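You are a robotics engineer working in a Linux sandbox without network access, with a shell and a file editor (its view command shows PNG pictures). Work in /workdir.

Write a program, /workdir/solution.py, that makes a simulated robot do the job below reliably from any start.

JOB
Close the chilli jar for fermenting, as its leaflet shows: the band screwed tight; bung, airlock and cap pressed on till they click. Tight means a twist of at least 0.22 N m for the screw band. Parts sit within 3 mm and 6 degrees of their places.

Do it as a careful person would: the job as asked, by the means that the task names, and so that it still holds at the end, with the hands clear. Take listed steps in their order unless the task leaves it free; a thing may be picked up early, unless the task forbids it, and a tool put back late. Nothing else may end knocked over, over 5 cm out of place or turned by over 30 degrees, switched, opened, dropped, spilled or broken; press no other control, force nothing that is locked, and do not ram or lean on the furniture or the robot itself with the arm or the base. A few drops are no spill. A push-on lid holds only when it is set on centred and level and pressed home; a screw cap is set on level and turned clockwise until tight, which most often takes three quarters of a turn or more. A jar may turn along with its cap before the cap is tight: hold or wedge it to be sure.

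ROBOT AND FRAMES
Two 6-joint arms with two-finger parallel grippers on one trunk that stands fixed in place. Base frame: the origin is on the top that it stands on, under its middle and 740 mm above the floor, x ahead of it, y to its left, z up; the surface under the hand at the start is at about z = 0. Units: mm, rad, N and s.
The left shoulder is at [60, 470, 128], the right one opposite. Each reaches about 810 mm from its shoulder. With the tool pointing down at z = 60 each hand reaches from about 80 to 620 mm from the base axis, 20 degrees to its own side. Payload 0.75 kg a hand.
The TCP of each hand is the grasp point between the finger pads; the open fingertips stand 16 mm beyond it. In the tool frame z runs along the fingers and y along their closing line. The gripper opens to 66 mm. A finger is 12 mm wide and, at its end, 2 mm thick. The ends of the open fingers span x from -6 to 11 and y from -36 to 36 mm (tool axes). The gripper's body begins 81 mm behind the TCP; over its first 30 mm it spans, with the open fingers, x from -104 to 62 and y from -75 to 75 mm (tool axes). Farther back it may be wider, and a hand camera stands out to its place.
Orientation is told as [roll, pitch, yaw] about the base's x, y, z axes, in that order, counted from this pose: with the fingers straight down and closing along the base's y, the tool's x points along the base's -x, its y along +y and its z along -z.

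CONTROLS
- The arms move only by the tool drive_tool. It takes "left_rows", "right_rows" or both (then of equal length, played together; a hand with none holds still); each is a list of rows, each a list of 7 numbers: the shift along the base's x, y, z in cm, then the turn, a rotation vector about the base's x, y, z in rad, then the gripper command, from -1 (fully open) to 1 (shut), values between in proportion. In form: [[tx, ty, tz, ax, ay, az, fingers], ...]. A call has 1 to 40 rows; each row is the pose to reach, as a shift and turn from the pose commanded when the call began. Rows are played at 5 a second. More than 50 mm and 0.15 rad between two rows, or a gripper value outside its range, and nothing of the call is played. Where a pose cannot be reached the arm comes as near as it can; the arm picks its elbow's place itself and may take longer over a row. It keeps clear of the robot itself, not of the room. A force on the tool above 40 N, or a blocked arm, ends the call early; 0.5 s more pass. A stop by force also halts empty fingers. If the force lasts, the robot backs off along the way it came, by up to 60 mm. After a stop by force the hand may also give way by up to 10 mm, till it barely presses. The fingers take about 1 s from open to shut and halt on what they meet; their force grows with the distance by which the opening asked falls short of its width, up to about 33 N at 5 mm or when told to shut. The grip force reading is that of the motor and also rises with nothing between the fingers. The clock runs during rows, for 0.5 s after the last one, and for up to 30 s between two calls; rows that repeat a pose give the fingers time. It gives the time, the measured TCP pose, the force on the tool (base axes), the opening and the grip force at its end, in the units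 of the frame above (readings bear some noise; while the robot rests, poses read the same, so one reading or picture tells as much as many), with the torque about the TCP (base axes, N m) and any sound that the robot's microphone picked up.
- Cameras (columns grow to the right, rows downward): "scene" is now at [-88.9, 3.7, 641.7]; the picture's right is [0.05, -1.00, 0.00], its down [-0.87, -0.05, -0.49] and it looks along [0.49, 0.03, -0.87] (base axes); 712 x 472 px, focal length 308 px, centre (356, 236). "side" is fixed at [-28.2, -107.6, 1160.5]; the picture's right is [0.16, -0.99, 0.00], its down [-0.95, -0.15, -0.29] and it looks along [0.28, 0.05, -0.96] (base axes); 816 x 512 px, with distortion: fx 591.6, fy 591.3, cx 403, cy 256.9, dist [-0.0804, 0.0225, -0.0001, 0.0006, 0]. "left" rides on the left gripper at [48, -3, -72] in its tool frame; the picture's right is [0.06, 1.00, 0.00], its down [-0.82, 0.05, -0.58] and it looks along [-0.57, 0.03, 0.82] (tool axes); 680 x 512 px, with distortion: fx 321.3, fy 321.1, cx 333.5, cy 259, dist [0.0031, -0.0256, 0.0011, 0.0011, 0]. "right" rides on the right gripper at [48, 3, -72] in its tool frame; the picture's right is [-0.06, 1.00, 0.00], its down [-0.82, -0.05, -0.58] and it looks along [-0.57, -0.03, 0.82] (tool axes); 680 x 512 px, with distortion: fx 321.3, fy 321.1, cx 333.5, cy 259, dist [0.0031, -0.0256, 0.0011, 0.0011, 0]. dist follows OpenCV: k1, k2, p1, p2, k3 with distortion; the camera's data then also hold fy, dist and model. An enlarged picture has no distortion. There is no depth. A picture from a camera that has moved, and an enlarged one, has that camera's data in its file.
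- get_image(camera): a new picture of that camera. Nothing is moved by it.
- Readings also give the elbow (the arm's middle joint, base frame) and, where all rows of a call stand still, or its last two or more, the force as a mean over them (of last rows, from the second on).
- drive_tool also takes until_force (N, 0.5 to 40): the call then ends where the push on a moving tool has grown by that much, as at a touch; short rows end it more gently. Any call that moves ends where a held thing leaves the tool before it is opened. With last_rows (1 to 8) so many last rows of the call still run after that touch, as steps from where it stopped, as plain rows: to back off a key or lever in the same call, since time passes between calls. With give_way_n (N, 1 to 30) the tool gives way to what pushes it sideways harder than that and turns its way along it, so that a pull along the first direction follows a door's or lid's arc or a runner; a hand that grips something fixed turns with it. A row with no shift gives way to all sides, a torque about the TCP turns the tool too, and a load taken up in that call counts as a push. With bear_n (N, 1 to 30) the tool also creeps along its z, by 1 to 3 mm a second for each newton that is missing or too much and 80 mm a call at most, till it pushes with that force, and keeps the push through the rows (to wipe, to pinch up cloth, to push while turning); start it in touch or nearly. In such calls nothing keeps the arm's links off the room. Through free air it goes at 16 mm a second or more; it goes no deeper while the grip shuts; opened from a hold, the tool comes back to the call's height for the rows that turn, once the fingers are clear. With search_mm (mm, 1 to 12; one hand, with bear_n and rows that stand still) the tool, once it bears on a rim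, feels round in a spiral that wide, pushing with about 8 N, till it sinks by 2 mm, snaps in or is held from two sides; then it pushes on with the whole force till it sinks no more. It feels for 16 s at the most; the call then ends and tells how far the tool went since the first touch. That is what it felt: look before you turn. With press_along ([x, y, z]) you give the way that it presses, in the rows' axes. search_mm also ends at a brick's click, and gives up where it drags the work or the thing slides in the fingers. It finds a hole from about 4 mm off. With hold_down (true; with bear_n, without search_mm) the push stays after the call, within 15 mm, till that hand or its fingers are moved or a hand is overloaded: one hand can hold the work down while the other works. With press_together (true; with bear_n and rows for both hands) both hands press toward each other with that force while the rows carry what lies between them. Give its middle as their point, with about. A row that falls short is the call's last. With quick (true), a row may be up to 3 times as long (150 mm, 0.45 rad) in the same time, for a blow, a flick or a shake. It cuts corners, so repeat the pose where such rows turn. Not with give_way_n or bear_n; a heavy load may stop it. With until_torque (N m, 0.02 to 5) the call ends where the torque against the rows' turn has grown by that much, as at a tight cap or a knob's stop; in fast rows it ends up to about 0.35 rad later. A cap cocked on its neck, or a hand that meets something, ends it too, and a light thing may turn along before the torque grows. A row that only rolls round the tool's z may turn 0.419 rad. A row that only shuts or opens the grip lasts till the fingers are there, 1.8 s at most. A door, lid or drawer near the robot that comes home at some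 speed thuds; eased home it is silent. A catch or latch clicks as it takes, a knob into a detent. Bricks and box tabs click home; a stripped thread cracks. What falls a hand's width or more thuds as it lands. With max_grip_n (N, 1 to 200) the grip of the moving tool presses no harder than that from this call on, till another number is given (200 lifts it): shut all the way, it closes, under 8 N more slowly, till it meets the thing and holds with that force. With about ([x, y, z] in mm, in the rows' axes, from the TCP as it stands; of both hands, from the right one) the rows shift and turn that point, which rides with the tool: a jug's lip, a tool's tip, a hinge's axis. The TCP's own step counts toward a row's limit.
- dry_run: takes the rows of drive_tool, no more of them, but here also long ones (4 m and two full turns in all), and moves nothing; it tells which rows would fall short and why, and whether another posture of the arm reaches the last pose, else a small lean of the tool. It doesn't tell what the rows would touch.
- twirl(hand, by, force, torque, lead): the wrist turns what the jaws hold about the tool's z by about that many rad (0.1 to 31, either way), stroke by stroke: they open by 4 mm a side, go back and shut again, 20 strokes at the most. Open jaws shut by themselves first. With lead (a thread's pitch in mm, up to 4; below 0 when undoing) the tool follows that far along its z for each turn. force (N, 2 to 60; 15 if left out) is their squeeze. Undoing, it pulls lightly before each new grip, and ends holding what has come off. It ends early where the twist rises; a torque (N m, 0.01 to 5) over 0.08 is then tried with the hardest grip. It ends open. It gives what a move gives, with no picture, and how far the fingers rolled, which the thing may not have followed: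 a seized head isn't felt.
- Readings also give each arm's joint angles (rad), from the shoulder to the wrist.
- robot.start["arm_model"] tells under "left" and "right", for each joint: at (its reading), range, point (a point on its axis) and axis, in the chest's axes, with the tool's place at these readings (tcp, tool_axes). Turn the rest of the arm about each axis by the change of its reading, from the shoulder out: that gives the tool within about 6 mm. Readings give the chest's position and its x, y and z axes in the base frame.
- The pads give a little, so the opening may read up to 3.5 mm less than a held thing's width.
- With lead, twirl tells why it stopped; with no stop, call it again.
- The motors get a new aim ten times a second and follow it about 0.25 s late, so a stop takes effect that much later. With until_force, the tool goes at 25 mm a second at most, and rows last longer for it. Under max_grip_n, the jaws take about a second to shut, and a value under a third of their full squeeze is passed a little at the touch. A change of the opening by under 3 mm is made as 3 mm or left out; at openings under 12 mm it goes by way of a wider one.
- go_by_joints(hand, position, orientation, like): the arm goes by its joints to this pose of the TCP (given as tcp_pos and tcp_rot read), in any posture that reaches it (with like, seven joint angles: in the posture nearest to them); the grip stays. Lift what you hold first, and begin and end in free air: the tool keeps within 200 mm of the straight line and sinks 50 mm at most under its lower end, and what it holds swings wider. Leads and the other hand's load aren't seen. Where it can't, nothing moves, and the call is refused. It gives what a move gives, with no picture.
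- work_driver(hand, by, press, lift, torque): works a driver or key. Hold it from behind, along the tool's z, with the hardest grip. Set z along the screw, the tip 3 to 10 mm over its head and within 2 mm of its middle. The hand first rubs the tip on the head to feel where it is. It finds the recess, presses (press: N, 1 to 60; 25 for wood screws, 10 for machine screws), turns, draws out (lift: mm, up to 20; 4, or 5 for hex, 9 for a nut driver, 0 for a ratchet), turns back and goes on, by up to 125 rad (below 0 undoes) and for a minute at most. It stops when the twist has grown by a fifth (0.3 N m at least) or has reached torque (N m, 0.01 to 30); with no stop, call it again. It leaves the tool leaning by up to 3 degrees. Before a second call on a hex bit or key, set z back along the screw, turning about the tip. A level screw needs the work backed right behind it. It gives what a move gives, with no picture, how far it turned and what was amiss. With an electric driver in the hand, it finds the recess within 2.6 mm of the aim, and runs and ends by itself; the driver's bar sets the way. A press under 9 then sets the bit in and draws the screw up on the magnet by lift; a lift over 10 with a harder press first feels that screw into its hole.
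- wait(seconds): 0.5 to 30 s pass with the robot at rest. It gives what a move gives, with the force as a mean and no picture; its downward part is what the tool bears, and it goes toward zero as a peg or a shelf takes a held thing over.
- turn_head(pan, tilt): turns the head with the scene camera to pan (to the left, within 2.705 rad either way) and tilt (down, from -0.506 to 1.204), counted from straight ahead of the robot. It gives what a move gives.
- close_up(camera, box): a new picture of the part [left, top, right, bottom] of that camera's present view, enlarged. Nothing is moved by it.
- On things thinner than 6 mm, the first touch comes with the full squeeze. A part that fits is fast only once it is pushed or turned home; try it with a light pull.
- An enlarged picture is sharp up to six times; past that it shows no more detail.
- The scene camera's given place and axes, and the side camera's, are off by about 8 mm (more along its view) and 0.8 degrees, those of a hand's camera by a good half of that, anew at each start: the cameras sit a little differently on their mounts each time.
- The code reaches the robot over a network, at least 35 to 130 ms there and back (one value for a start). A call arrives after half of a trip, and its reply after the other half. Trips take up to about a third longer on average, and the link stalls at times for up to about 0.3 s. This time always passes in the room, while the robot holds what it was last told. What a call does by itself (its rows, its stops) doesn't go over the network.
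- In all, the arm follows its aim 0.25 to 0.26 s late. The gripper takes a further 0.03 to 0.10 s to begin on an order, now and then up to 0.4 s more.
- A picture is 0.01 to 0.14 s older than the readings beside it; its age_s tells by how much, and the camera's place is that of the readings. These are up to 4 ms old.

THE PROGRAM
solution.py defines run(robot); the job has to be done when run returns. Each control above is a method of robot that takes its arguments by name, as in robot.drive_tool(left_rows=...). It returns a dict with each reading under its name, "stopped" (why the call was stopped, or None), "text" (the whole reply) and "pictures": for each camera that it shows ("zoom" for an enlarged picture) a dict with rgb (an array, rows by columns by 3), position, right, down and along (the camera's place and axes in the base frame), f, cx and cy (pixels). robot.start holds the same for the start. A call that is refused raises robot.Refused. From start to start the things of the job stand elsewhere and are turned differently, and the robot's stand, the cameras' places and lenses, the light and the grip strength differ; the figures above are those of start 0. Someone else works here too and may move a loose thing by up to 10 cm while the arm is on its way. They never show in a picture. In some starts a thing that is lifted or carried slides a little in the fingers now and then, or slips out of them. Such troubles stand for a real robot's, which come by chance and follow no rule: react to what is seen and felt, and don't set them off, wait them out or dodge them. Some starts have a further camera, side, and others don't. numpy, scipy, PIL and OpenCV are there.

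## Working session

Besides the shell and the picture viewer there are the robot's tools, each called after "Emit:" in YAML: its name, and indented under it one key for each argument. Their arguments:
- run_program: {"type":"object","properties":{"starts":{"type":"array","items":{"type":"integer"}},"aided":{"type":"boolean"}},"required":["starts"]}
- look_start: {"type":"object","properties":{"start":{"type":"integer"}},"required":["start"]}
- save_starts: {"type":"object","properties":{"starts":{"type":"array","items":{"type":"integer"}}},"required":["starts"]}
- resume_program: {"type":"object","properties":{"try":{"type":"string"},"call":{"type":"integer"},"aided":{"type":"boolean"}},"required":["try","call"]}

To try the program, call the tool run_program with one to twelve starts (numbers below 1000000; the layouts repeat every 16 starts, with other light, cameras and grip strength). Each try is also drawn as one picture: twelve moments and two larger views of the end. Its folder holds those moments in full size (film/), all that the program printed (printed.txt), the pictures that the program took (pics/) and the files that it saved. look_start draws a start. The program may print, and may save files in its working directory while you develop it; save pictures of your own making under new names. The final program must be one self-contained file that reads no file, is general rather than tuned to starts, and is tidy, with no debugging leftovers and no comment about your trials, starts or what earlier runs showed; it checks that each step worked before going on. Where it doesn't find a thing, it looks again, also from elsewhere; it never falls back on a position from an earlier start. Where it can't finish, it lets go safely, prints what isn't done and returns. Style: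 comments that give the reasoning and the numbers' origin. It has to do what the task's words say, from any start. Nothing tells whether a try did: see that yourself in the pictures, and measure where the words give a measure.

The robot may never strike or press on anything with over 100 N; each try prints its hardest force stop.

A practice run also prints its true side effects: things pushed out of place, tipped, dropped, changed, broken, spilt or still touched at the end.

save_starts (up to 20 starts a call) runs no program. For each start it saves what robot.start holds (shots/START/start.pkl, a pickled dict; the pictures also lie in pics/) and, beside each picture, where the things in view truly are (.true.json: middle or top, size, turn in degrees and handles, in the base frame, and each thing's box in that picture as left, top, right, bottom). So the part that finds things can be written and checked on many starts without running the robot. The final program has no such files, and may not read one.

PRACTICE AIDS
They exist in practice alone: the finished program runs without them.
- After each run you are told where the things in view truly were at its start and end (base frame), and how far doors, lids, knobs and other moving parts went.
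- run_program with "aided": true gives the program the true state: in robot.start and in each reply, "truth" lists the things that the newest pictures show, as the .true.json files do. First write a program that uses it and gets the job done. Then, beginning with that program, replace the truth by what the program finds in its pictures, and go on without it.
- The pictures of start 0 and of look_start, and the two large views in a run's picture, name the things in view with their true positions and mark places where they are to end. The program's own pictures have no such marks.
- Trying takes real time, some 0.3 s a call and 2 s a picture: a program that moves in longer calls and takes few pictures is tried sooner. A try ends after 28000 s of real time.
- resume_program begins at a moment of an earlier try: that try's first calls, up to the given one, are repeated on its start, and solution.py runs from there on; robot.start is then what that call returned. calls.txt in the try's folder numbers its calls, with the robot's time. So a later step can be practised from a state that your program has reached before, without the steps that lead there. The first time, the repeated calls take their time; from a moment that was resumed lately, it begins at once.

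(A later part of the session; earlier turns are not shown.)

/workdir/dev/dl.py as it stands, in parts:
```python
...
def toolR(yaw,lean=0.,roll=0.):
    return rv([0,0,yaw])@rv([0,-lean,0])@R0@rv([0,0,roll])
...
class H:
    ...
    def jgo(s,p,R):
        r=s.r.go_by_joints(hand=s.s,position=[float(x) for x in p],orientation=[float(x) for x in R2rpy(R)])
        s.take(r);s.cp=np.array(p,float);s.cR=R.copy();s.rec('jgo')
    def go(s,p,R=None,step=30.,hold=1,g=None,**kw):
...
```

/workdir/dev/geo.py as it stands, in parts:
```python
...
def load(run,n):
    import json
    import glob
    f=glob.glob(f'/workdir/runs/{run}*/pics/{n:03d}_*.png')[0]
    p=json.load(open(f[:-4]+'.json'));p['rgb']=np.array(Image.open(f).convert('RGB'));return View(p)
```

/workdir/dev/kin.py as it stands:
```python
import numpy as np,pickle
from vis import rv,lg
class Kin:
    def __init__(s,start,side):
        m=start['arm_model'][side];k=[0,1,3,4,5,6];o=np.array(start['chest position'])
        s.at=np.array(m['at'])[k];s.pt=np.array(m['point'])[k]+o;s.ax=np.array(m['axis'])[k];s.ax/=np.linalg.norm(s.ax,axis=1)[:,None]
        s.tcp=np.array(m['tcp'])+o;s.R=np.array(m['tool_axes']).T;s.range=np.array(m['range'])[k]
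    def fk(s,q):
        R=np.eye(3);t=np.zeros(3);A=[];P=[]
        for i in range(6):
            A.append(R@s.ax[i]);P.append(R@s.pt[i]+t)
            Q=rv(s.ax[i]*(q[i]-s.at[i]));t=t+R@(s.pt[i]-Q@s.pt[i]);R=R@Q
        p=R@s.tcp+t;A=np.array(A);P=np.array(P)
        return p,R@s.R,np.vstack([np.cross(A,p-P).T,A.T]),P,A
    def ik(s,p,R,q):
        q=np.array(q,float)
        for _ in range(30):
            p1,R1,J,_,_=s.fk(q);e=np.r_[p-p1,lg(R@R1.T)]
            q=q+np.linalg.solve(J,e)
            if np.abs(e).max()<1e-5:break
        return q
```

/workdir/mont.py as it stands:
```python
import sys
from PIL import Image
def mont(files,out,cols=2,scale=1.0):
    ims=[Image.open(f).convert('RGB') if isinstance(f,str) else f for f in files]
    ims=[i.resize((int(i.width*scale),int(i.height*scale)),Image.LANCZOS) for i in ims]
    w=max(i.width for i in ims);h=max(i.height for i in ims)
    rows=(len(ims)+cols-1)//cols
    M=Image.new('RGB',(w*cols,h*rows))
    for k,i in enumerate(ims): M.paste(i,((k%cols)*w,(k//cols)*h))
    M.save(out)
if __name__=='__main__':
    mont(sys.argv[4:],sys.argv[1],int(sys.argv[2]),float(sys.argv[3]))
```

Emit:
run_program:
  starts: [0,3,4]

```text
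start 0: the program ran to its end; ended at 109 s after 88 calls; force stops 0; side effects: none; picture: runs/006_start0/film.png
truly, at the start (base frame, mm): chilli jar middle [244.0, 145.0, 53.0], turned 110.0 degrees; stoneware weight middle [338.0, 231.0, 11.0], turned -140.0 degrees; rubber seal middle [140.0, 297.0, 18.0], turned 55.0 degrees; lid insert middle [382.0, 151.0, 9.0], turned -54.0 degrees; airlock float middle [292.0, -2.0, 18.0], turned -159.0 degrees; screw band middle [383.0, 362.0, 10.0], turned -52.0 degrees; rubber bung middle [447.0, -39.0, 9.0], turned 165.0 degrees; airlock middle [201.0, -90.0, 16.0], turned -40.0 degrees; airlock cap middle [203.0, 41.0, 7.0], turned -119.0 degrees; oak stave middle [377.0, -425.0, 49.0], turned 180.0 degrees; fermenting jar leaflet middle [614.0, 255.0, 133.0], turned -89.0 degrees; oak stave middle [377.0, -387.0, 49.0], turned 180.0 degrees; oak stave middle [423.0, -425.0, 49.0], turned 180.0 degrees; oak stave middle [377.0, -349.0, 49.0], turned 180.0 degrees; oak stave middle [423.0, -387.0, 49.0], turned 180.0 degrees; top hoop middle [255.0, -470.0, 7.0], turned 90.0 degrees
truly, at the end (base frame, mm): chilli jar middle [244.0, 145.0, 53.0], turned 110.0 degrees; stoneware weight middle [338.0, 231.0, 11.0], turned -140.0 degrees; rubber seal middle [140.0, 297.0, 18.0], turned 55.0 degrees; lid insert middle [382.0, 151.0, 9.0], turned -54.0 degrees; airlock float middle [292.0, -2.0, 18.0], turned -159.0 degrees; screw band middle [383.0, 362.0, 10.0], turned -52.0 degrees; rubber bung middle [447.0, -39.0, 9.0], turned 165.0 degrees; airlock middle [201.0, -90.0, 16.0], turned -40.0 degrees; airlock cap middle [203.0, 41.0, 7.0], turned -119.0 degrees; airlock holder middle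 [370.0, -15.0, 13.0], turned -90.0 degrees; oak stave middle [377.0, -425.0, 49.0], turned 180.0 degrees; oak stave middle [377.0, -387.0, 49.0], turned 180.0 degrees; oak stave middle [423.0, -425.0, 49.0], turned 180.0 degrees; oak stave middle [377.0, -349.0, 49.0], turned 180.0 degrees; oak stave middle [423.0, -387.0, 49.0], turned 180.0 degrees; top hoop middle [255.0, -470.0, 7.0], turned 90.0 degrees
[201.5 129.1 293.5] [[-0.612 -0.741  0.275]
 [-0.189 -0.2   -0.961]
 [ 0.768 -0.641 -0.018]] 33.0
[201.3 129.2 293.3] [[-0.742  0.61   0.276]
 [-0.201  0.189 -0.961]
 [-0.639 -0.769 -0.018]]
32.6

start 3: the program ran to its end; ended at 110 s after 88 calls; force stops 0; side effects: none; picture: runs/006_start3/film.png
truly, at the start (base frame, mm): chilli jar middle [139.0, 13.0, 53.0], turned -37.0 degrees; stoneware weight middle [346.0, 130.0, 11.0], turned 85.0 degrees; rubber seal middle [263.0, 368.0, 18.0], turned 75.0 degrees; lid insert middle [80.0, 149.0, 9.0], turned 92.0 degrees; airlock float middle [215.0, 270.0, 18.0], turned -121.0 degrees; screw band middle [327.0, 228.0, 10.0], turned -92.0 degrees; rubber bung middle [284.0, 205.0, 9.0], turned 38.0 degrees; airlock middle [203.0, -61.0, 16.0], turned 124.0 degrees; airlock cap middle [461.0, 216.0, 7.0], turned -3.0 degrees; oak stave middle [377.0, -425.0, 49.0], turned 180.0 degrees; oak stave middle [377.0, -387.0, 49.0], turned 180.0 degrees; oak stave middle [423.0, -425.0, 49.0], turned 180.0 degrees; oak stave middle [377.0, -349.0, 49.0], turned 180.0 degrees; oak stave middle [423.0, -387.0, 49.0], turned 180.0 degrees; top hoop middle [255.0, -470.0, 7.0], turned 90.0 degrees; seal rest middle [263.0, 368.0, 8.0], turned 75.0 degrees
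truly, at the end (base frame, mm): chilli jar middle [139.0, 13.0, 53.0], turned -37.0 degrees; stoneware weight middle [346.0, 130.0, 11.0], turned 85.0 degrees; rubber seal middle [263.0, 368.0, 18.0], turned 75.0 degrees; lid insert middle [80.0, 149.0, 9.0], turned 92.0 degrees; airlock float middle [215.0, 270.0, 18.0], turned -121.0 degrees; screw band middle [327.0, 228.0, 10.0], turned -92.0 degrees; rubber bung middle [284.0, 205.0, 9.0], turned 38.0 degrees; airlock middle [203.0, -61.0, 16.0], turned 124.0 degrees; airlock cap middle [461.0, 216.0, 7.0], turned -3.0 degrees; airlock holder middle [370.0, -15.0, 13.0], turned -90.0 degrees; oak stave middle [377.0, -425.0, 49.0], turned 180.0 degrees; oak stave middle [377.0, -387.0, 49.0], turned 180.0 degrees; oak stave middle [423.0, -425.0, 49.0], turned 180.0 degrees; oak stave middle [377.0, -349.0, 49.0], turned 180.0 degrees; oak stave middle [423.0, -387.0, 49.0], turned 180.0 degrees; top hoop middle [255.0, -470.0, 7.0], turned 90.0 degrees
[202.5 129.3 293.7] [[-0.609 -0.742  0.28 ]
 [-0.187 -0.209 -0.96 ]
 [ 0.771 -0.637 -0.011]] 33.1
[199.4 129.2 293.3] [[-0.748  0.607  0.27 ]
 [-0.199  0.183 -0.963]
 [-0.633 -0.774 -0.016]]
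33.1

start 4: the program ran to its end; ended at 116 s after 88 calls; force stops 0; side effects: none; picture: runs/006_start4/film.png
truly, at the start (base frame, mm): chilli jar middle [148.0, 17.0, 53.0], turned -108.0 degrees; stoneware weight middle [295.0, 137.0, 11.0], turned 50.0 degrees; rubber seal middle [176.0, 263.0, 18.0], turned 58.0 degrees; lid insert middle [405.0, 222.0, 9.0], turned 106.0 degrees; airlock float middle [278.0, 201.0, 18.0], turned -147.0 degrees; screw band middle [330.0, 337.0, 10.0], turned -142.0 degrees; rubber bung middle [176.0, 95.0, 9.0], turned -81.0 degrees; airlock middle [275.0, -110.0, 16.0], turned 75.0 degrees; airlock cap middle [242.0, 30.0, 7.0], turned -127.0 degrees; oak stave middle [377.0, -425.0, 49.0], turned 180.0 degrees; oak stave middle [377.0, -387.0, 49.0], turned 180.0 degrees; oak stave middle [423.0, -425.0, 49.0], turned 180.0 degrees; oak stave middle [377.0, -349.0, 49.0], turned 180.0 degrees; oak stave middle [423.0, -387.0, 49.0], turned 180.0 degrees; top hoop middle [255.0, -470.0, 7.0], turned 90.0 degrees; oak stave middle [423.0, -349.0, 49.0], turned 180.0 degrees
truly, at the end (base frame, mm): chilli jar middle [148.0, 17.0, 53.0], turned -108.0 degrees; stoneware weight middle [295.0, 137.0, 11.0], turned 50.0 degrees; rubber seal middle [176.0, 263.0, 18.0], turned 58.0 degrees; lid insert middle [405.0, 222.0, 9.0], turned 106.0 degrees; airlock float middle [278.0, 201.0, 18.0], turned -147.0 degrees; screw band middle [330.0, 337.0, 10.0], turned -142.0 degrees; rubber bung middle [176.0, 95.0, 9.0], turned -81.0 degrees; airlock middle [275.0, -110.0, 16.0], turned 75.0 degrees; airlock cap middle [242.0, 30.0, 7.0], turned -127.0 degrees; airlock holder middle [370.0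, -15.0, 13.0], turned -90.0 degrees; seal rest middle [176.0, 263.0, 8.0], turned 58.0 degrees; oak stave middle [377.0, -425.0, 49.0], turned 180.0 degrees; oak stave middle [377.0, -387.0, 49.0], turned 180.0 degrees; oak stave middle [423.0, -425.0, 49.0], turned 180.0 degrees; oak stave middle [377.0, -349.0, 49.0], turned 180.0 degrees; oak stave middle [423.0, -387.0, 49.0], turned 180.0 degrees
[201.7 129.6 293.3] [[-0.611 -0.74   0.281]
 [-0.195 -0.203 -0.96 ]
 [ 0.768 -0.641 -0.02 ]] 32.9
[199.1 129.2 293.1] [[-0.746  0.611  0.266]
 [-0.194  0.183 -0.964]
 [-0.637 -0.77  -0.018]]
32.9
```

```bash
cd /workdir; python3 mont.py tmp/a.png 2 1 $(ls runs/006_start0/pics/*zoom.png | head -6); cd dev; cat > a4.py <<'E'
from kin import *
from scipy.optimize import least_squares
np.set_printoptions(precision=1,suppress=True,linewidth=200)
k6=[0,1,3,4,5,6]
for s in(0,3,4):
    st=pickle.load(open(f'../shots/{s}/start.pkl','rb'));K=Kin(st,'left')
    log=pickle.load(open(f'../runs/006_start{s}/log.pkl','rb'))[-68:]
    for b in range(4):
        C=np.array([K.ik(l['cp'],l['cR'],l['q'][k6]) for l in log[17*b:17*b+17]])*1e3
        Q=np.array([K.ik(l['p'],l['R'],l['q'][k6]) for l in log[17*b:17*b+17]])*1e3
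        o=[]
        for j in range(6):
            f=lambda x:np.clip(Q[:-1,j],C[1:,j]+x[0]-x[1],C[1:,j]+x[0]+x[1])-Q[1:,j]
            r=least_squares(f,[np.mean(Q[:,j]-C[:,j]),.3]);o.append([*r.x,np.std(r.fun)])
        o=np.array(o);print(s,b,'sag',o[:,0],'band',o[:,1],'rms',o[:,2])
E
python3 a4.py
```

```text
0 0 sag [-2.6  8.3 12.1 -0.6 -0.6 -3.5] band [5.6 7.7 8.1 3.  1.  4.1] rms [3.  1.6 2.2 2.1 2.2 4.1]
0 1 sag [ 1.2 19.1 10.4 -0.6  1.5  1.4] band [ 3.9 13.5 10.5  2.5  1.8  3.5] rms [1.5 2.6 4.9 1.6 4.4 2.6]
0 2 sag [   -8.2  5988.7 -6123.3 -3136.8  5071.8  3121.6] band [   5.3 6267.7 6746.5 3142.4 5370.8 3150. ] rms [  3.5  64.6 158.5   9.8  77.5  10.2]
0 3 sag [  -3824.   -20879.8    -553.3  163170.9   21444.2 -273364.7] band [ 46935.   40711.4    243.8 214531.8  22228.4 293524.4] rms [ 35.7  28.7  13.5 281.5  52.3 271.4]
3 0 sag [ 0.1 11.3  9.5 -0.6  1.9 -0.7] band [5.1 7.3 8.  1.7 2.4 5.2] rms [2.4 2.3 2.4 2.1 2.8 3.2]
3 1 sag [-0.2 18.1 13.2 -1.4 -2.1 -1.1] band [ 3.7 10.7  6.3  2.   2.3  5.4] rms [ 1.8  5.4 10.7  1.9  6.7  1.8]
3 2 sag [-127250.1 -391266.5  791668.6   36612.2 -441327.   -33004.6] band [127246.7 412666.3 829086.8  82783.1 460069.6  32995.7] rms [  8.3  77.7 172.4  12.2  87.4  13.4]
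3 3 sag [-296634.6   -6278.2   -1096.9   11102.1  230198.7  117846.2] band [296631.4   6263.4    785.8 267121.2 241842.6 138163. ] rms [ 22.   29.5  27.2 299.   62.7 274. ]
4 0 sag [-0.7  8.6 10.5 -0.2 -0.6 -0.8] band [3.5 6.7 6.8 1.9 1.2 3.3] rms [1.8 2.  1.2 1.8 2.8 3. ]
4 1 sag [-0.4 18.2 14.  -0.4 -2.5 -0.1] band [ 2.9 12.4  6.7  1.8  2.   3.9] rms [1.7 2.2 4.1 2.3 3.3 2.1]
4 2 sag [ 325921.2 -161408.   149308.4 -774212.4  132303.5 1170715.4] band [ 329815.7  161310.5  149103.2  774216.2  215730.1 1170728.3] rms [ 11.5  45.7 100.9   3.9  92.5  10.2]
4 3 sag [   -55.3    -17.9   -275.4  31790.3     83.1 -31810.3] band [   59.8    71.2    24.9 68545.9   865.  68566.8] rms [ 16.3  16.   15.  317.5  43.6 308.5]
```

View /workdir/tmp/a.png

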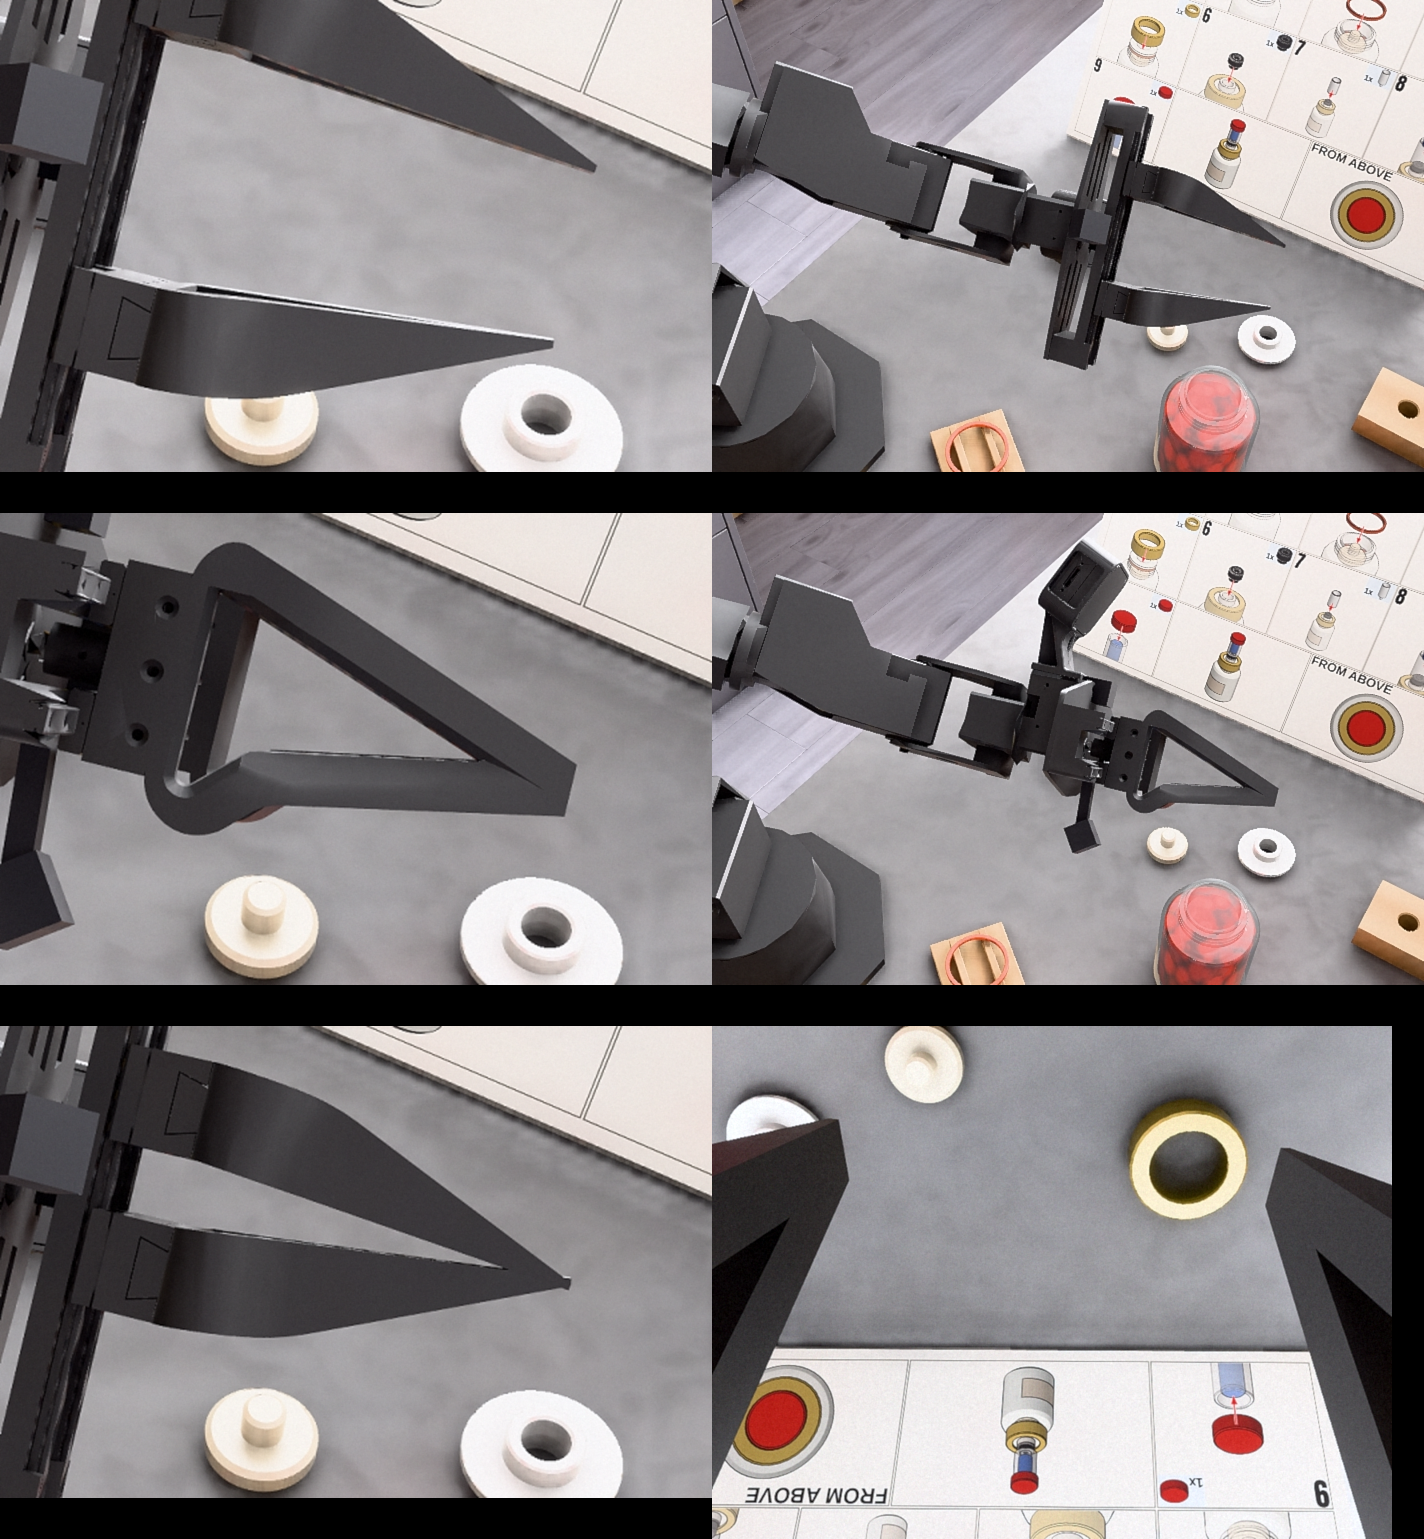

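```bash
cd /workdir/dev; cat > a5.py <<'E'
from kin import *
import matplotlib
E
python3 -c "import matplotlib" ; cat > a5.py <<'E'
from kin import *
np.set_printoptions(precision=1,suppress=True,linewidth=200)
k6=[0,1,3,4,5,6]
for s,b in((0,0),(4,1)):
    st=pickle.load(open(f'../shots/{s}/start.pkl','rb'));K=Kin(st,'left')
    log=pickle.load(open(f'../runs/006_start{s}/log.pkl','rb'))[-68:][17*b:17*b+17]
    C=np.array([K.ik(l['cp'],l['cR'],l['q'][k6]) for l in log])*1e3
    Q=np.array([K.ik(l['p'],l['R'],l['q'][k6]) for l in log])*1e3
    for i in range(1,17):print(' | '.join('%6.1f %6.1f %5.1f'%(C[i,j]-C[i-1,j],Q[i,j]-Q[i-1,j],Q[i,j]-C[i,j]) for j in range(6)))
    print()
E
python3 a5.py
```

```text
 -31.6  -29.5   4.3 |   -1.5    0.4   6.1 |  -11.7   -0.9   8.5 |   -6.2   -8.9   1.8 |   23.7   21.9  -0.6 |  -37.4  -29.7   2.4
 -17.4  -16.3   5.4 |   10.1    8.0   4.0 |  -16.6   -8.0  17.1 |    9.4    3.9  -3.6 |    1.7    3.0   0.7 |  -20.7  -17.7   5.4
  42.3   33.2  -3.7 |   -9.1    1.0  14.0 |   -7.1   -3.7  20.5 |   -5.7   -1.9   0.2 |    0.7   -0.0  -0.1 |   48.6   44.4   1.2
  23.3   23.3  -3.7 |   -8.5   -6.6  16.0 |   10.1   -1.8   8.6 |  -26.4  -26.9  -0.3 |  -11.3  -10.9   0.3 |    6.0    0.3  -4.5
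 -24.3  -13.1   7.5 |   25.1   11.1   2.0 |  -13.4   -5.1  16.9 |   44.5   39.0  -5.8 |   27.8   27.8   0.3 |  -18.8  -11.3   3.0
 -45.9  -56.4  -2.9 |  -74.3  -61.7  14.6 |   54.7   42.3   4.4 |  -25.7  -15.4   4.5 |   -1.6    2.1   4.0 |  -50.4  -58.9  -5.5
  19.9    8.7 -14.1 |   18.5    1.9  -2.1 |   10.8   13.8   7.4 |    4.5    1.8   1.8 |  -38.3  -43.5  -1.3 |   38.3   26.8 -17.1
   9.1   13.6  -9.6 |   31.1   34.4   1.2 |  -11.7    0.8  20.0 |    5.6    2.9  -1.0 |    3.4    0.1  -4.6 |   13.6   22.1  -8.6
  -5.9    0.1  -3.7 |  -27.4  -11.7  16.9 |   37.3   18.0   0.7 |   16.8   12.6  -5.2 |  -20.6  -14.6   1.4 |  -12.2   -1.5   2.1
  36.4   30.9  -9.1 |    0.1    0.6  17.5 |   -7.6   -0.7   7.6 |  -26.5  -16.5   4.7 |   -2.2   -3.2   0.4 |   26.7   16.1  -8.5
  -7.6    0.4  -1.1 |   27.4    9.2  -0.7 |  -39.8  -23.1  24.3 |   27.6   17.1  -5.7 |   11.1    4.6  -6.1 |   17.1   20.2  -5.3
  38.9   31.0  -9.0 |   20.5   22.0   0.8 |  -49.2  -50.3  23.2 |  -13.9   -5.5   2.7 |   48.1   52.3  -1.9 |   21.8   19.8  -7.4
   6.3    7.1  -8.1 |  -29.1  -14.5  15.4 |   46.1   26.1   3.2 |  -17.9  -21.1  -0.5 |  -41.6  -39.7  -0.1 |   -2.2    1.6  -3.6
 -36.1  -25.8   2.2 |   18.8    2.5  -0.9 |   -6.1    1.2  10.5 |   17.0   17.6   0.1 |    5.8    3.2  -2.7 |  -18.0  -12.8   1.5
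  -3.5   -3.8   1.9 |    3.1    2.7  -1.3 |    0.8    1.2  10.9 |  -29.4  -25.3   4.2 |  -22.8  -21.6  -1.5 |   -7.3  -10.4  -1.7
  -8.7   -7.9   2.7 |   14.4   18.4   2.7 |  -18.4  -10.2  19.1 |   38.6   30.6  -3.8 |   22.6   26.5   2.4 |  -13.1  -14.0  -2.6

 -39.5  -32.5   4.0 |  -47.0  -24.7  32.7 |   59.3   53.2   5.4 |   26.9   20.1  -5.5 |  -19.6  -21.1   1.7 |  -39.1  -40.2   4.9
  28.0   17.9  -6.1 |   24.7   -1.4   6.7 |  -31.0  -12.7  23.8 |  -30.7  -20.5   4.6 |   23.1   14.7  -6.7 |   27.5   16.6  -6.0
  16.8   21.0  -1.9 |    1.8    2.7   7.6 |   10.7   -1.2  11.9 |  -20.4  -24.9   0.1 |  -12.7   -5.1   0.9 |  -14.3   -4.8   3.5
 -41.5  -37.8   1.7 |  -71.9  -55.2  24.3 |  135.8  138.5  14.6 |   37.1   35.8  -1.1 |  -83.7  -91.3  -6.7 |  -20.4  -17.3   6.6
  35.0   30.6  -2.8 |   48.5   28.9   4.7 | -108.4  -99.0  24.0 |  -16.1  -10.1   5.0 |   72.5   73.4  -5.9 |   34.9   23.9  -4.4
  19.3   18.6  -3.5 |   39.6   42.2   7.4 |  -61.5  -66.2  19.3 |   -3.9   -9.2  -0.3 |    2.3    7.5  -0.7 |   46.6   46.1  -4.9
  -9.7   -4.4   1.9 |   14.4   10.8   3.8 |  -42.9  -34.6  27.7 |   13.0   15.3   2.0 |   45.4   36.2  -9.9 |  -22.6  -17.2   0.6
   4.8    0.1  -2.8 |  -33.8   -7.7  29.9 |   68.8   49.5   8.4 |  -10.9  -13.1  -0.2 |  -50.3  -40.5  -0.2 |   -4.2   -5.0  -0.1
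 -35.6  -33.2  -0.4 |  118.8   96.1   7.2 | -197.6 -190.3  15.7 |   15.0   13.0  -2.2 |   99.2   97.1  -2.2 |  -31.9  -27.7   4.1
  15.4   12.0  -3.8 |  -47.9  -23.1  32.0 |   55.8   46.1   6.0 |    8.8    5.7  -5.3 |    4.3    4.3  -2.2 |   22.1   12.8  -5.2
  16.3   16.7  -3.4 |  -32.8  -34.7  30.2 |   69.2   72.9   9.6 |  -16.7   -9.4   1.9 |  -52.6  -52.9  -2.5 |   -8.9    1.1   4.7
 -16.8   -6.3   7.0 |   32.2    8.8   6.8 |  -13.4   -3.9  19.2 |    9.4    3.7  -3.8 |   -6.0   -7.6  -4.1 |   10.1    2.1  -3.3
   8.4    0.3  -1.0 |  -24.3    0.5  31.7 |    2.8   -2.6  13.8 |  -14.7   -9.7   1.2 |   -8.0   -2.4   1.5 |    2.1    5.4   0.0
  31.0   30.1  -2.0 |  -26.0  -24.2  33.4 |   67.1   53.0  -0.2 |    8.3    6.3  -0.8 |   -6.8   -3.5   4.8 |   -1.8    0.5   2.3
  -2.1    0.5   0.6 |   14.1   -0.5  18.8 |  -37.2  -23.0  13.9 |  -19.4  -19.9  -1.3 |    6.6    4.6   2.8 |   50.6   43.7  -4.6
 -40.4  -40.1   0.9 |   54.4   39.3   3.7 |  -96.5  -88.7  21.7 |   17.4   17.7  -1.1 |   33.1   26.2  -4.1 |  -75.7  -64.2   6.9
Traceback (most recent call last):
  File "<string>", line 1, in <module>
    import matplotlib
ModuleNotFoundError: No module named 'matplotlib'
```

```bash
cd /workdir; cat > solution.py <<'E'
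import sys,os; sys.path.insert(0,'/workdir/dev')
from dl import *
def run(robot):
    log=[];S=int(os.getcwd().split('start')[-1])
    L=H(robot,'left',log)
    c=np.array([420.,470,200]);L.jgo(c,toolR(0));L.go(c)
    if S==0:
        for i in range(14):L.go(c+[0,-i,0],hold=0)
        for i in range(4):L.go(L.cp,hold=0)
        for i in range(10):L.go(L.cp+[0,-5,0],hold=0)
        for i in range(8):L.go(L.cp+[0,25*(-1)**i,0],hold=0)
        for i in range(8):L.go(L.cp+[0,25*(-1)**i,0],step=5,hold=0)
    if S==16:
        for i in range(25):L.go(c+[0,0,-i],hold=0)
        for i in range(8):L.go(L.cp+[0,0,-5],hold=0)
        for i in range(8):L.go(L.cp+[0,0,25*(-1)**i],hold=0)
        for i in range(4):L.go(L.cp,hold=4)
    pickle.dump(log,open('log.pkl','wb'))
E
cat > dev/a6.py <<'E'
from kin import *
import sys
np.set_printoptions(precision=1,suppress=True,linewidth=200)
k6=[0,1,3,4,5,6]
for s in(0,16):
    st=pickle.load(open(f'../shots/0/start.pkl','rb'));K=Kin(st,'left')
    log=pickle.load(open(f'../runs/007_start{s}/log.pkl','rb'))
    for l in log:
        q=l['q'][k6];c=K.ik(l['cp'],l['cR'],q);qr=K.ik(l['p'],l['R'],q);J=K.fk(q)[2]
        t=J.T@np.r_[l['F']/1000,l['T']]
        if s==0:print(l['cp'][1],l['p']-l['cp'],((qr-c)*1e3)[[0,5]],l['F'][1],l['T'][2])
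        else:print(l['cp'][2],l['p']-l['cp'],((qr-c)*1e3)[[1,2,4]],t[[1,2,4]])
E
```

```text
(no output)
```

Emit:
run_program:
  starts: [0,16]

```text
start 0: the program ran to its end; ended at 42 s after 46 calls; force stops 0; side effects: none; picture: runs/007_start0/film.png
truly, at the start (base frame, mm): chilli jar middle [244.0, 145.0, 53.0], turned 110.0 degrees; stoneware weight middle [338.0, 231.0, 11.0], turned -140.0 degrees; rubber seal middle [140.0, 297.0, 18.0], turned 55.0 degrees; lid insert middle [382.0, 151.0, 9.0], turned -54.0 degrees; airlock float middle [292.0, -2.0, 18.0], turned -159.0 degrees; screw band middle [383.0, 362.0, 10.0], turned -52.0 degrees; rubber bung middle [447.0, -39.0, 9.0], turned 165.0 degrees; airlock middle [201.0, -90.0, 16.0], turned -40.0 degrees; airlock cap middle [203.0, 41.0, 7.0], turned -119.0 degrees; oak stave middle [377.0, -425.0, 49.0], turned 180.0 degrees; fermenting jar leaflet middle [614.0, 255.0, 133.0], turned -89.0 degrees; oak stave middle [377.0, -387.0, 49.0], turned 180.0 degrees; oak stave middle [423.0, -425.0, 49.0], turned 180.0 degrees; oak stave middle [377.0, -349.0, 49.0], turned 180.0 degrees; oak stave middle [423.0, -387.0, 49.0], turned 180.0 degrees; top hoop middle [255.0, -470.0, 7.0], turned 90.0 degrees
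truly, at the end (base frame, mm): chilli jar middle [244.0, 145.0, 53.0], turned 110.0 degrees; stoneware weight middle [338.0, 231.0, 11.0], turned -140.0 degrees; rubber seal middle [140.0, 297.0, 18.0], turned 55.0 degrees; lid insert middle [382.0, 151.0, 9.0], turned -54.0 degrees; airlock float middle [292.0, -2.0, 18.0], turned -159.0 degrees; screw band middle [383.0, 362.0, 10.0], turned -52.0 degrees; rubber bung middle [447.0, -39.0, 9.0], turned 165.0 degrees; airlock middle [201.0, -90.0, 16.0], turned -40.0 degrees; airlock cap middle [203.0, 41.0, 7.0], turned -119.0 degrees; fermenting jar leaflet middle [614.0, 255.0, 133.0], turned -89.0 degrees; oak stave middle [377.0, -425.0, 49.0], turned 180.0 degrees; oak stave middle [377.0, -387.0, 49.0], turned 180.0 degrees; oak stave middle [423.0, -425.0, 49.0], turned 180.0 degrees; oak stave middle [377.0, -349.0, 49.0], turned 180.0 degrees; oak stave middle [423.0, -387.0, 49.0], turned 180.0 degrees; top hoop middle [255.0, -470.0, 7.0], turned 90.0 degrees

start 16: the program ran to its end; ended at 40 s after 47 calls; force stops 0; side effects: none; picture: runs/007_start16/film.png
truly, at the start (base frame, mm): chilli jar middle [244.0, 145.0, 53.0], turned 110.0 degrees; stoneware weight middle [338.0, 231.0, 11.0], turned -140.0 degrees; rubber seal middle [140.0, 297.0, 18.0], turned 55.0 degrees; lid insert middle [382.0, 151.0, 9.0], turned -54.0 degrees; airlock float middle [292.0, -2.0, 18.0], turned -159.0 degrees; screw band middle [383.0, 362.0, 10.0], turned -52.0 degrees; rubber bung middle [447.0, -39.0, 9.0], turned 165.0 degrees; airlock middle [201.0, -90.0, 16.0], turned -40.0 degrees; airlock cap middle [203.0, 41.0, 7.0], turned -119.0 degrees; oak stave middle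 [377.0, -425.0, 49.0], turned 180.0 degrees; oak stave middle [377.0, -387.0, 49.0], turned 180.0 degrees; oak stave middle [423.0, -425.0, 49.0], turned 180.0 degrees; oak stave middle [377.0, -349.0, 49.0], turned 180.0 degrees; oak stave middle [423.0, -387.0, 49.0], turned 180.0 degrees; top hoop middle [255.0, -470.0, 7.0], turned 90.0 degrees; oak stave middle [423.0, -349.0, 49.0], turned 180.0 degrees
truly, at the end (base frame, mm): chilli jar middle [244.0, 145.0, 53.0], turned 110.0 degrees; stoneware weight middle [338.0, 231.0, 11.0], turned -140.0 degrees; rubber seal middle [140.0, 297.0, 18.0], turned 55.0 degrees; lid insert middle [382.0, 151.0, 9.0], turned -54.0 degrees; airlock float middle [292.0, -2.0, 18.0], turned -159.0 degrees; screw band middle [383.0, 362.0, 10.0], turned -52.0 degrees; rubber bung middle [447.0, -39.0, 9.0], turned 165.0 degrees; airlock middle [201.0, -90.0, 16.0], turned -40.0 degrees; airlock cap middle [203.0, 41.0, 7.0], turned -119.0 degrees; fermenting jar leaflet middle [614.0, 255.0, 133.0], turned -89.0 degrees; oak stave middle [377.0, -425.0, 49.0], turned 180.0 degrees; oak stave middle [377.0, -387.0, 49.0], turned 180.0 degrees; oak stave middle [423.0, -425.0, 49.0], turned 180.0 degrees; oak stave middle [377.0, -349.0, 49.0], turned 180.0 degrees; oak stave middle [423.0, -387.0, 49.0], turned 180.0 degrees; top hoop middle [255.0, -470.0, 7.0], turned 90.0 degrees
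```

```bash
cd /workdir/dev; python3 a6.py > ../tmp/o.txt; paste <(head -46 ../tmp/o.txt) <(tail -47 ../tmp/o.txt) | column -t -s$'\t'
```

```text
bash: column: command not found
```

```bash
cd /workdir/dev; paste <(head -46 ../tmp/o.txt) <(tail -47 ../tmp/o.txt) | tr -s ' '
```

```text
470.0 [ 1.1 -1.7 -8.7] [4.6 4.6] -0.6 0.08	200.0 [-0.3 -1.1 -1.8] [ 5.5 -0.6 4.1] [-1.1 -1.1 -0.1]
470.0 [ 1. -1.6 -9. ] [4.4 3.4] -1.9 0.11	200.0 [-0.2 -0.9 -2.2] [5.9 0.2 2.8] [-1. -0.9 -0. ]
470.0 [ 0.9 -1.6 -9. ] [4.4 3.4] -0.3 0.1	200.0 [ 0.2 -0.5 -2.4] [ 7.3 -0.8 2.5] [-0.9 -0.7 0.1]
469.0 [ 1.2 -0.6 -9.1] [ 1.6 -0.4] 0.0 0.04	199.0 [ 0.4 -0.5 -1.5] [ 7.7 -4.2 5.6] [-0.8 -1. -0.2]
468.0 [ 1.1 0.4 -9.1] [-1.2 -3.2] 0.2 0.01	198.0 [-0.3 -0.8 -2. ] [ 5.6 -0. 3.4] [-1. -1.5 -0.3]
467.0 [ 1. 1.4 -9.1] [-3.9 -5.9] 0.6 -0.06	197.0 [ 0.3 -0.6 -2.1] [ 7.6 -2.1 3.5] [-1.1 -1.1 -0.1]
466.0 [ 0.9 2.4 -9.1] [-6.7 -8.7] 1.1 -0.09	196.0 [-0.5 -0.8 -2.5] [5.8 1.4 2.8] [-0.9 -1.3 -0.3]
465.0 [ 0.8 2.6 -9. ] [-7.3 -7.3] 1.3 -0.09	195.0 [ 0. -0.8 -1.8] [ 6.5 -1.8 4.3] [-1.3 -1.6 -0.3]
464.0 [ 0.8 2.8 -9.1] [-7.9 -7.9] 1.9 -0.11	194.0 [-0.5 -0.8 -2.6] [5.9 1.6 2.5] [-0.9 -1.3 -0.3]
463.0 [ 0.6 3. -8.8] [-8.5 -8.5] 0.3 -0.12	193.0 [-0.4 -0.8 -2.7] [6.3 1.5 2.2] [-1. -1.7 -0.5]
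462.0 [ 0.5 2.6 -9. ] [-7.5 -7.5] 1.0 -0.05	192.0 [ 0.1 -0.8 -1.9] [ 6.9 -2. 4.1] [-0.9 -1.2 -0.2]
461.0 [ 0.6 2.4 -9.1] [-7. -7.] 1.0 -0.06	191.0 [-0.4 -0.7 -2.5] [5.6 1.7 1.8] [-0.9 -1. -0.1]
460.0 [ 0.3 2.6 -8.8] [-7.5 -7.6] 0.8 -0.08	190.0 [ 0. -0.6 -1.7] [ 5.3 -0.7 2.4] [-0.9 -1.1 -0.2]
459.0 [ 0.2 2.6 -8.9] [-7.6 -7.6] 1.0 -0.11	189.0 [ 0.3 -0.5 -1.9] [ 6.3 -1.3 1.9] [-1.3 -1.4 -0.1]
458.0 [ 0.4 2.5 -8.9] [-7.3 -7.4] 1.8 -0.07	188.0 [-0.3 -0.6 -2.4] [5.9 0.9 2.2] [-1.1 -1.3 -0.2]
457.0 [ 0.2 2.3 -8.8] [-6.8 -6.9] 0.9 -0.11	187.0 [-0.2 -0.5 -1.9] [ 6. -0.9 3.9] [-0.8 -0.7 0. ]
457.0 [ 0.2 2.3 -8.8] [-6.8 -6.9] 0.0 -0.05	186.0 [ 0.4 -0.5 -1.9] [ 8. -3.3 4.3] [-1. -0.9 0. ]
457.0 [ 0.1 2.2 -8.8] [-6.5 -6.6] 2.1 -0.09	185.0 [-0.4 -0.3 -2.7] [6.5 1.3 2.3] [-0.9 -1.2 -0.2]
457.0 [ 0.1 2.2 -8.7] [-6.5 -6.6] 1.2 -0.1	184.0 [-0.1 -0.3 -1.9] [ 6.4 -1.4 4. ] [-1.4 -1.5 -0.2]
457.0 [ 0.1 2.2 -8.7] [-6.5 -6.6] 1.5 -0.04	183.0 [-0.5 -0.5 -3. ] [6.4 2.4 1.2] [-1. -1.4 -0.3]
452.0 [-0.1 2.1 -8.6] [-6.4 -8.5] 1.2 -0.08	182.0 [ 0. -0.5 -2.3] [ 7. -0.7 2.7] [-1.3 -1.3 -0.1]
447.0 [-0.5 2.5 -8.7] [-7.6 -7.8] 1.0 -0.04	181.0 [-0.2 -0.3 -2.6] [6.5 0.9 1.6] [-1.2 -1.4 -0.2]
442.0 [-0.7 3.4 -8.5] [ -9.1 -11.1] 1.0 -0.09	180.0 [-0.2 -0.3 -2.1] [ 6.3 -0.5 3.3] [-1. -1.5 -0.3]
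437.0 [-1.3 2.8 -8.8] [-7.6 -7.7] 1.4 -0.07	179.0 [-0.2 -0.3 -2. ] [ 6.2 -0.8 3.6] [-0.9 -0.8 0. ]
432.0 [-1.6 3.2 -8.5] [-8.8 -8.9] 0.3 -0.12	178.0 [-0.1 -0.3 -2.7] [7. 0.7 1.4] [-1.3 -1.3 -0.1]
427.0 [-2.2 3.6 -8.3] [-9.8 -9.9] 1.4 -0.13	177.0 [-0.6 -0.4 -2.2] [5.7 0.5 3.8] [-1. -1.4 -0.3]
422.0 [-2.8 2.7 -8.5] [-6.1 -8.1] 0.9 -0.08	176.0 [-0.3 -0.4 -2. ] [ 6. -0.5 3.5] [-1. -1. 0.]
417.0 [-3.2 3.2 -8. ] [-7.4 -7.5] 1.8 -0.07	171.0 [-0.2 -0.5 -1.5] [ 4.8 -0.7 3. ] [-0.9 -1.3 -0.3]
412.0 [-3.9 3.1 -8.1] [-6.7 -8.8] 2.4 -0.05	166.0 [-0.4 -0.5 -0.7] [ 3.7 -2.1 5.4] [-1. -1.2 -0.2]
407.0 [-3.4 3. -7.2] [-6.6 -6.6] 1.6 -0.1	161.0 [ 0. -0.3 -1. ] [ 5.2 -3. 4.8] [-1.5 -1.5 -0.1]
432.0 [-0.7 -1.3 -7.2] [3.4 3.4] -0.9 0.1	156.0 [-0.4 -0.3 -1.3] [ 5.5 -2.3 5.8] [-1.1 -1.4 -0.2]
407.0 [-3. 3.1 -5.5] [ -7.1 -11.1] 1.9 -0.09	151.0 [-0.3 -0.5 -1.7] [ 4.9 -0.2 2.3] [-1.1 -1.3 -0.2]
432.0 [ 0.3 -0.4 -5.7] [0.8 0.7] -1.9 0.06	146.0 [-0.7 -0.4 -1.9] [5.1 0.2 3.7] [-1.2 -1.2 -0.1]
407.0 [-2.7 2.1 -5.6] [ -4.9 -10. ] 0.4 -0.09	141.0 [-0.1 -0.2 -2.1] [ 6. -0.2 1.2] [-1. -1.2 -0.2]
432.0 [ 0.6 -1.1 -5.7] [2.7 2.6] -0.6 0.07	136.0 [-0.6 -0.2 -2.4] [6.1 0.7 2.2] [-1.1 -1.4 -0.3]
407.0 [-2.4 1.7 -6.2] [-3.8 -6.8] 0.8 -0.08	161.0 [ -3.5 -0.5 -14.7] [25.9 18.8 -4.7] [1.5 1.3 0. ]
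432.0 [ 0.1 -1.6 -5.8] [4.1 6. ] -0.9 0.1	136.0 [-0.3 -0.2 -1.4] [ 5.4 -1.9 4.5] [-1.1 -1.2 -0.2]
407.0 [-3. 0.4 -6.1] [ 0.4 -4.7] 1.1 -0.11	161.0 [ -3.8 -0.4 -15.2] [26.7 19.6 -4.3] [ 1.5 1.2 -0.1]
432.0 [ 0.5 -2.4 -6.2] [6.3 2.2] -1.1 0.08	136.0 [ 0.2 -0.2 -1.6] [ 7.2 -3.5 4.3] [-1.1 -1.4 -0.3]
407.0 [-2.5 2.6 -6.6] [-5.9 -6. ] 2.2 -0.06	161.0 [ -3.3 -0.3 -15.5] [27.2 19.9 -7.1] [ 1.4 0.9 -0.2]
432.0 [ 0.1 -3.3 -6.7] [8.7 4.6] -2.1 0.1	136.0 [ 0.3 -0.3 -1.8] [ 8.3 -4.2 4.9] [-1.1 -1.1 -0.1]
407.0 [-2.3 1.7 -7.2] [-4. -6.1] 1.3 -0.1	161.0 [ -3.7 -0.3 -15. ] [26.8 18.7 -3.6] [1.4 1.4 0.1]
432.0 [ 0.4 -3.6 -7.1] [9.4 5.4] -1.4 0.09	136.0 [-0.4 0. -2.1] [ 6.4 -0.7 3.3] [-1.2 -1.1 -0.1]
407.0 [-2.1 2.8 -7. ] [-7. -9.2] 1.6 -0.07	136.0 [-0.5 0. -2.9] [6.9 1.4 0.6] [-0.9 -1. -0.1]
432.0 [ 0.2 -2.7 -7.1] [7.1 3. ] -2.1 0.09	136.0 [-0.7 0. -3.2] [7.8 1.3 1.8] [-0.8 -0.8 -0.1]
407.0 [-2.4 3.9 -7. ] [-10. -10.1] 1.3 -0.11	136.0 [-0.9 -0.2 -3.7] [7.7 3.2 0. ] [-1.2 -0.7 0.2]
	136.0 [-1.1 -0.2 -3.9] [7.9 3.7 0.4] [-1.1 -0.9 0. ]
```

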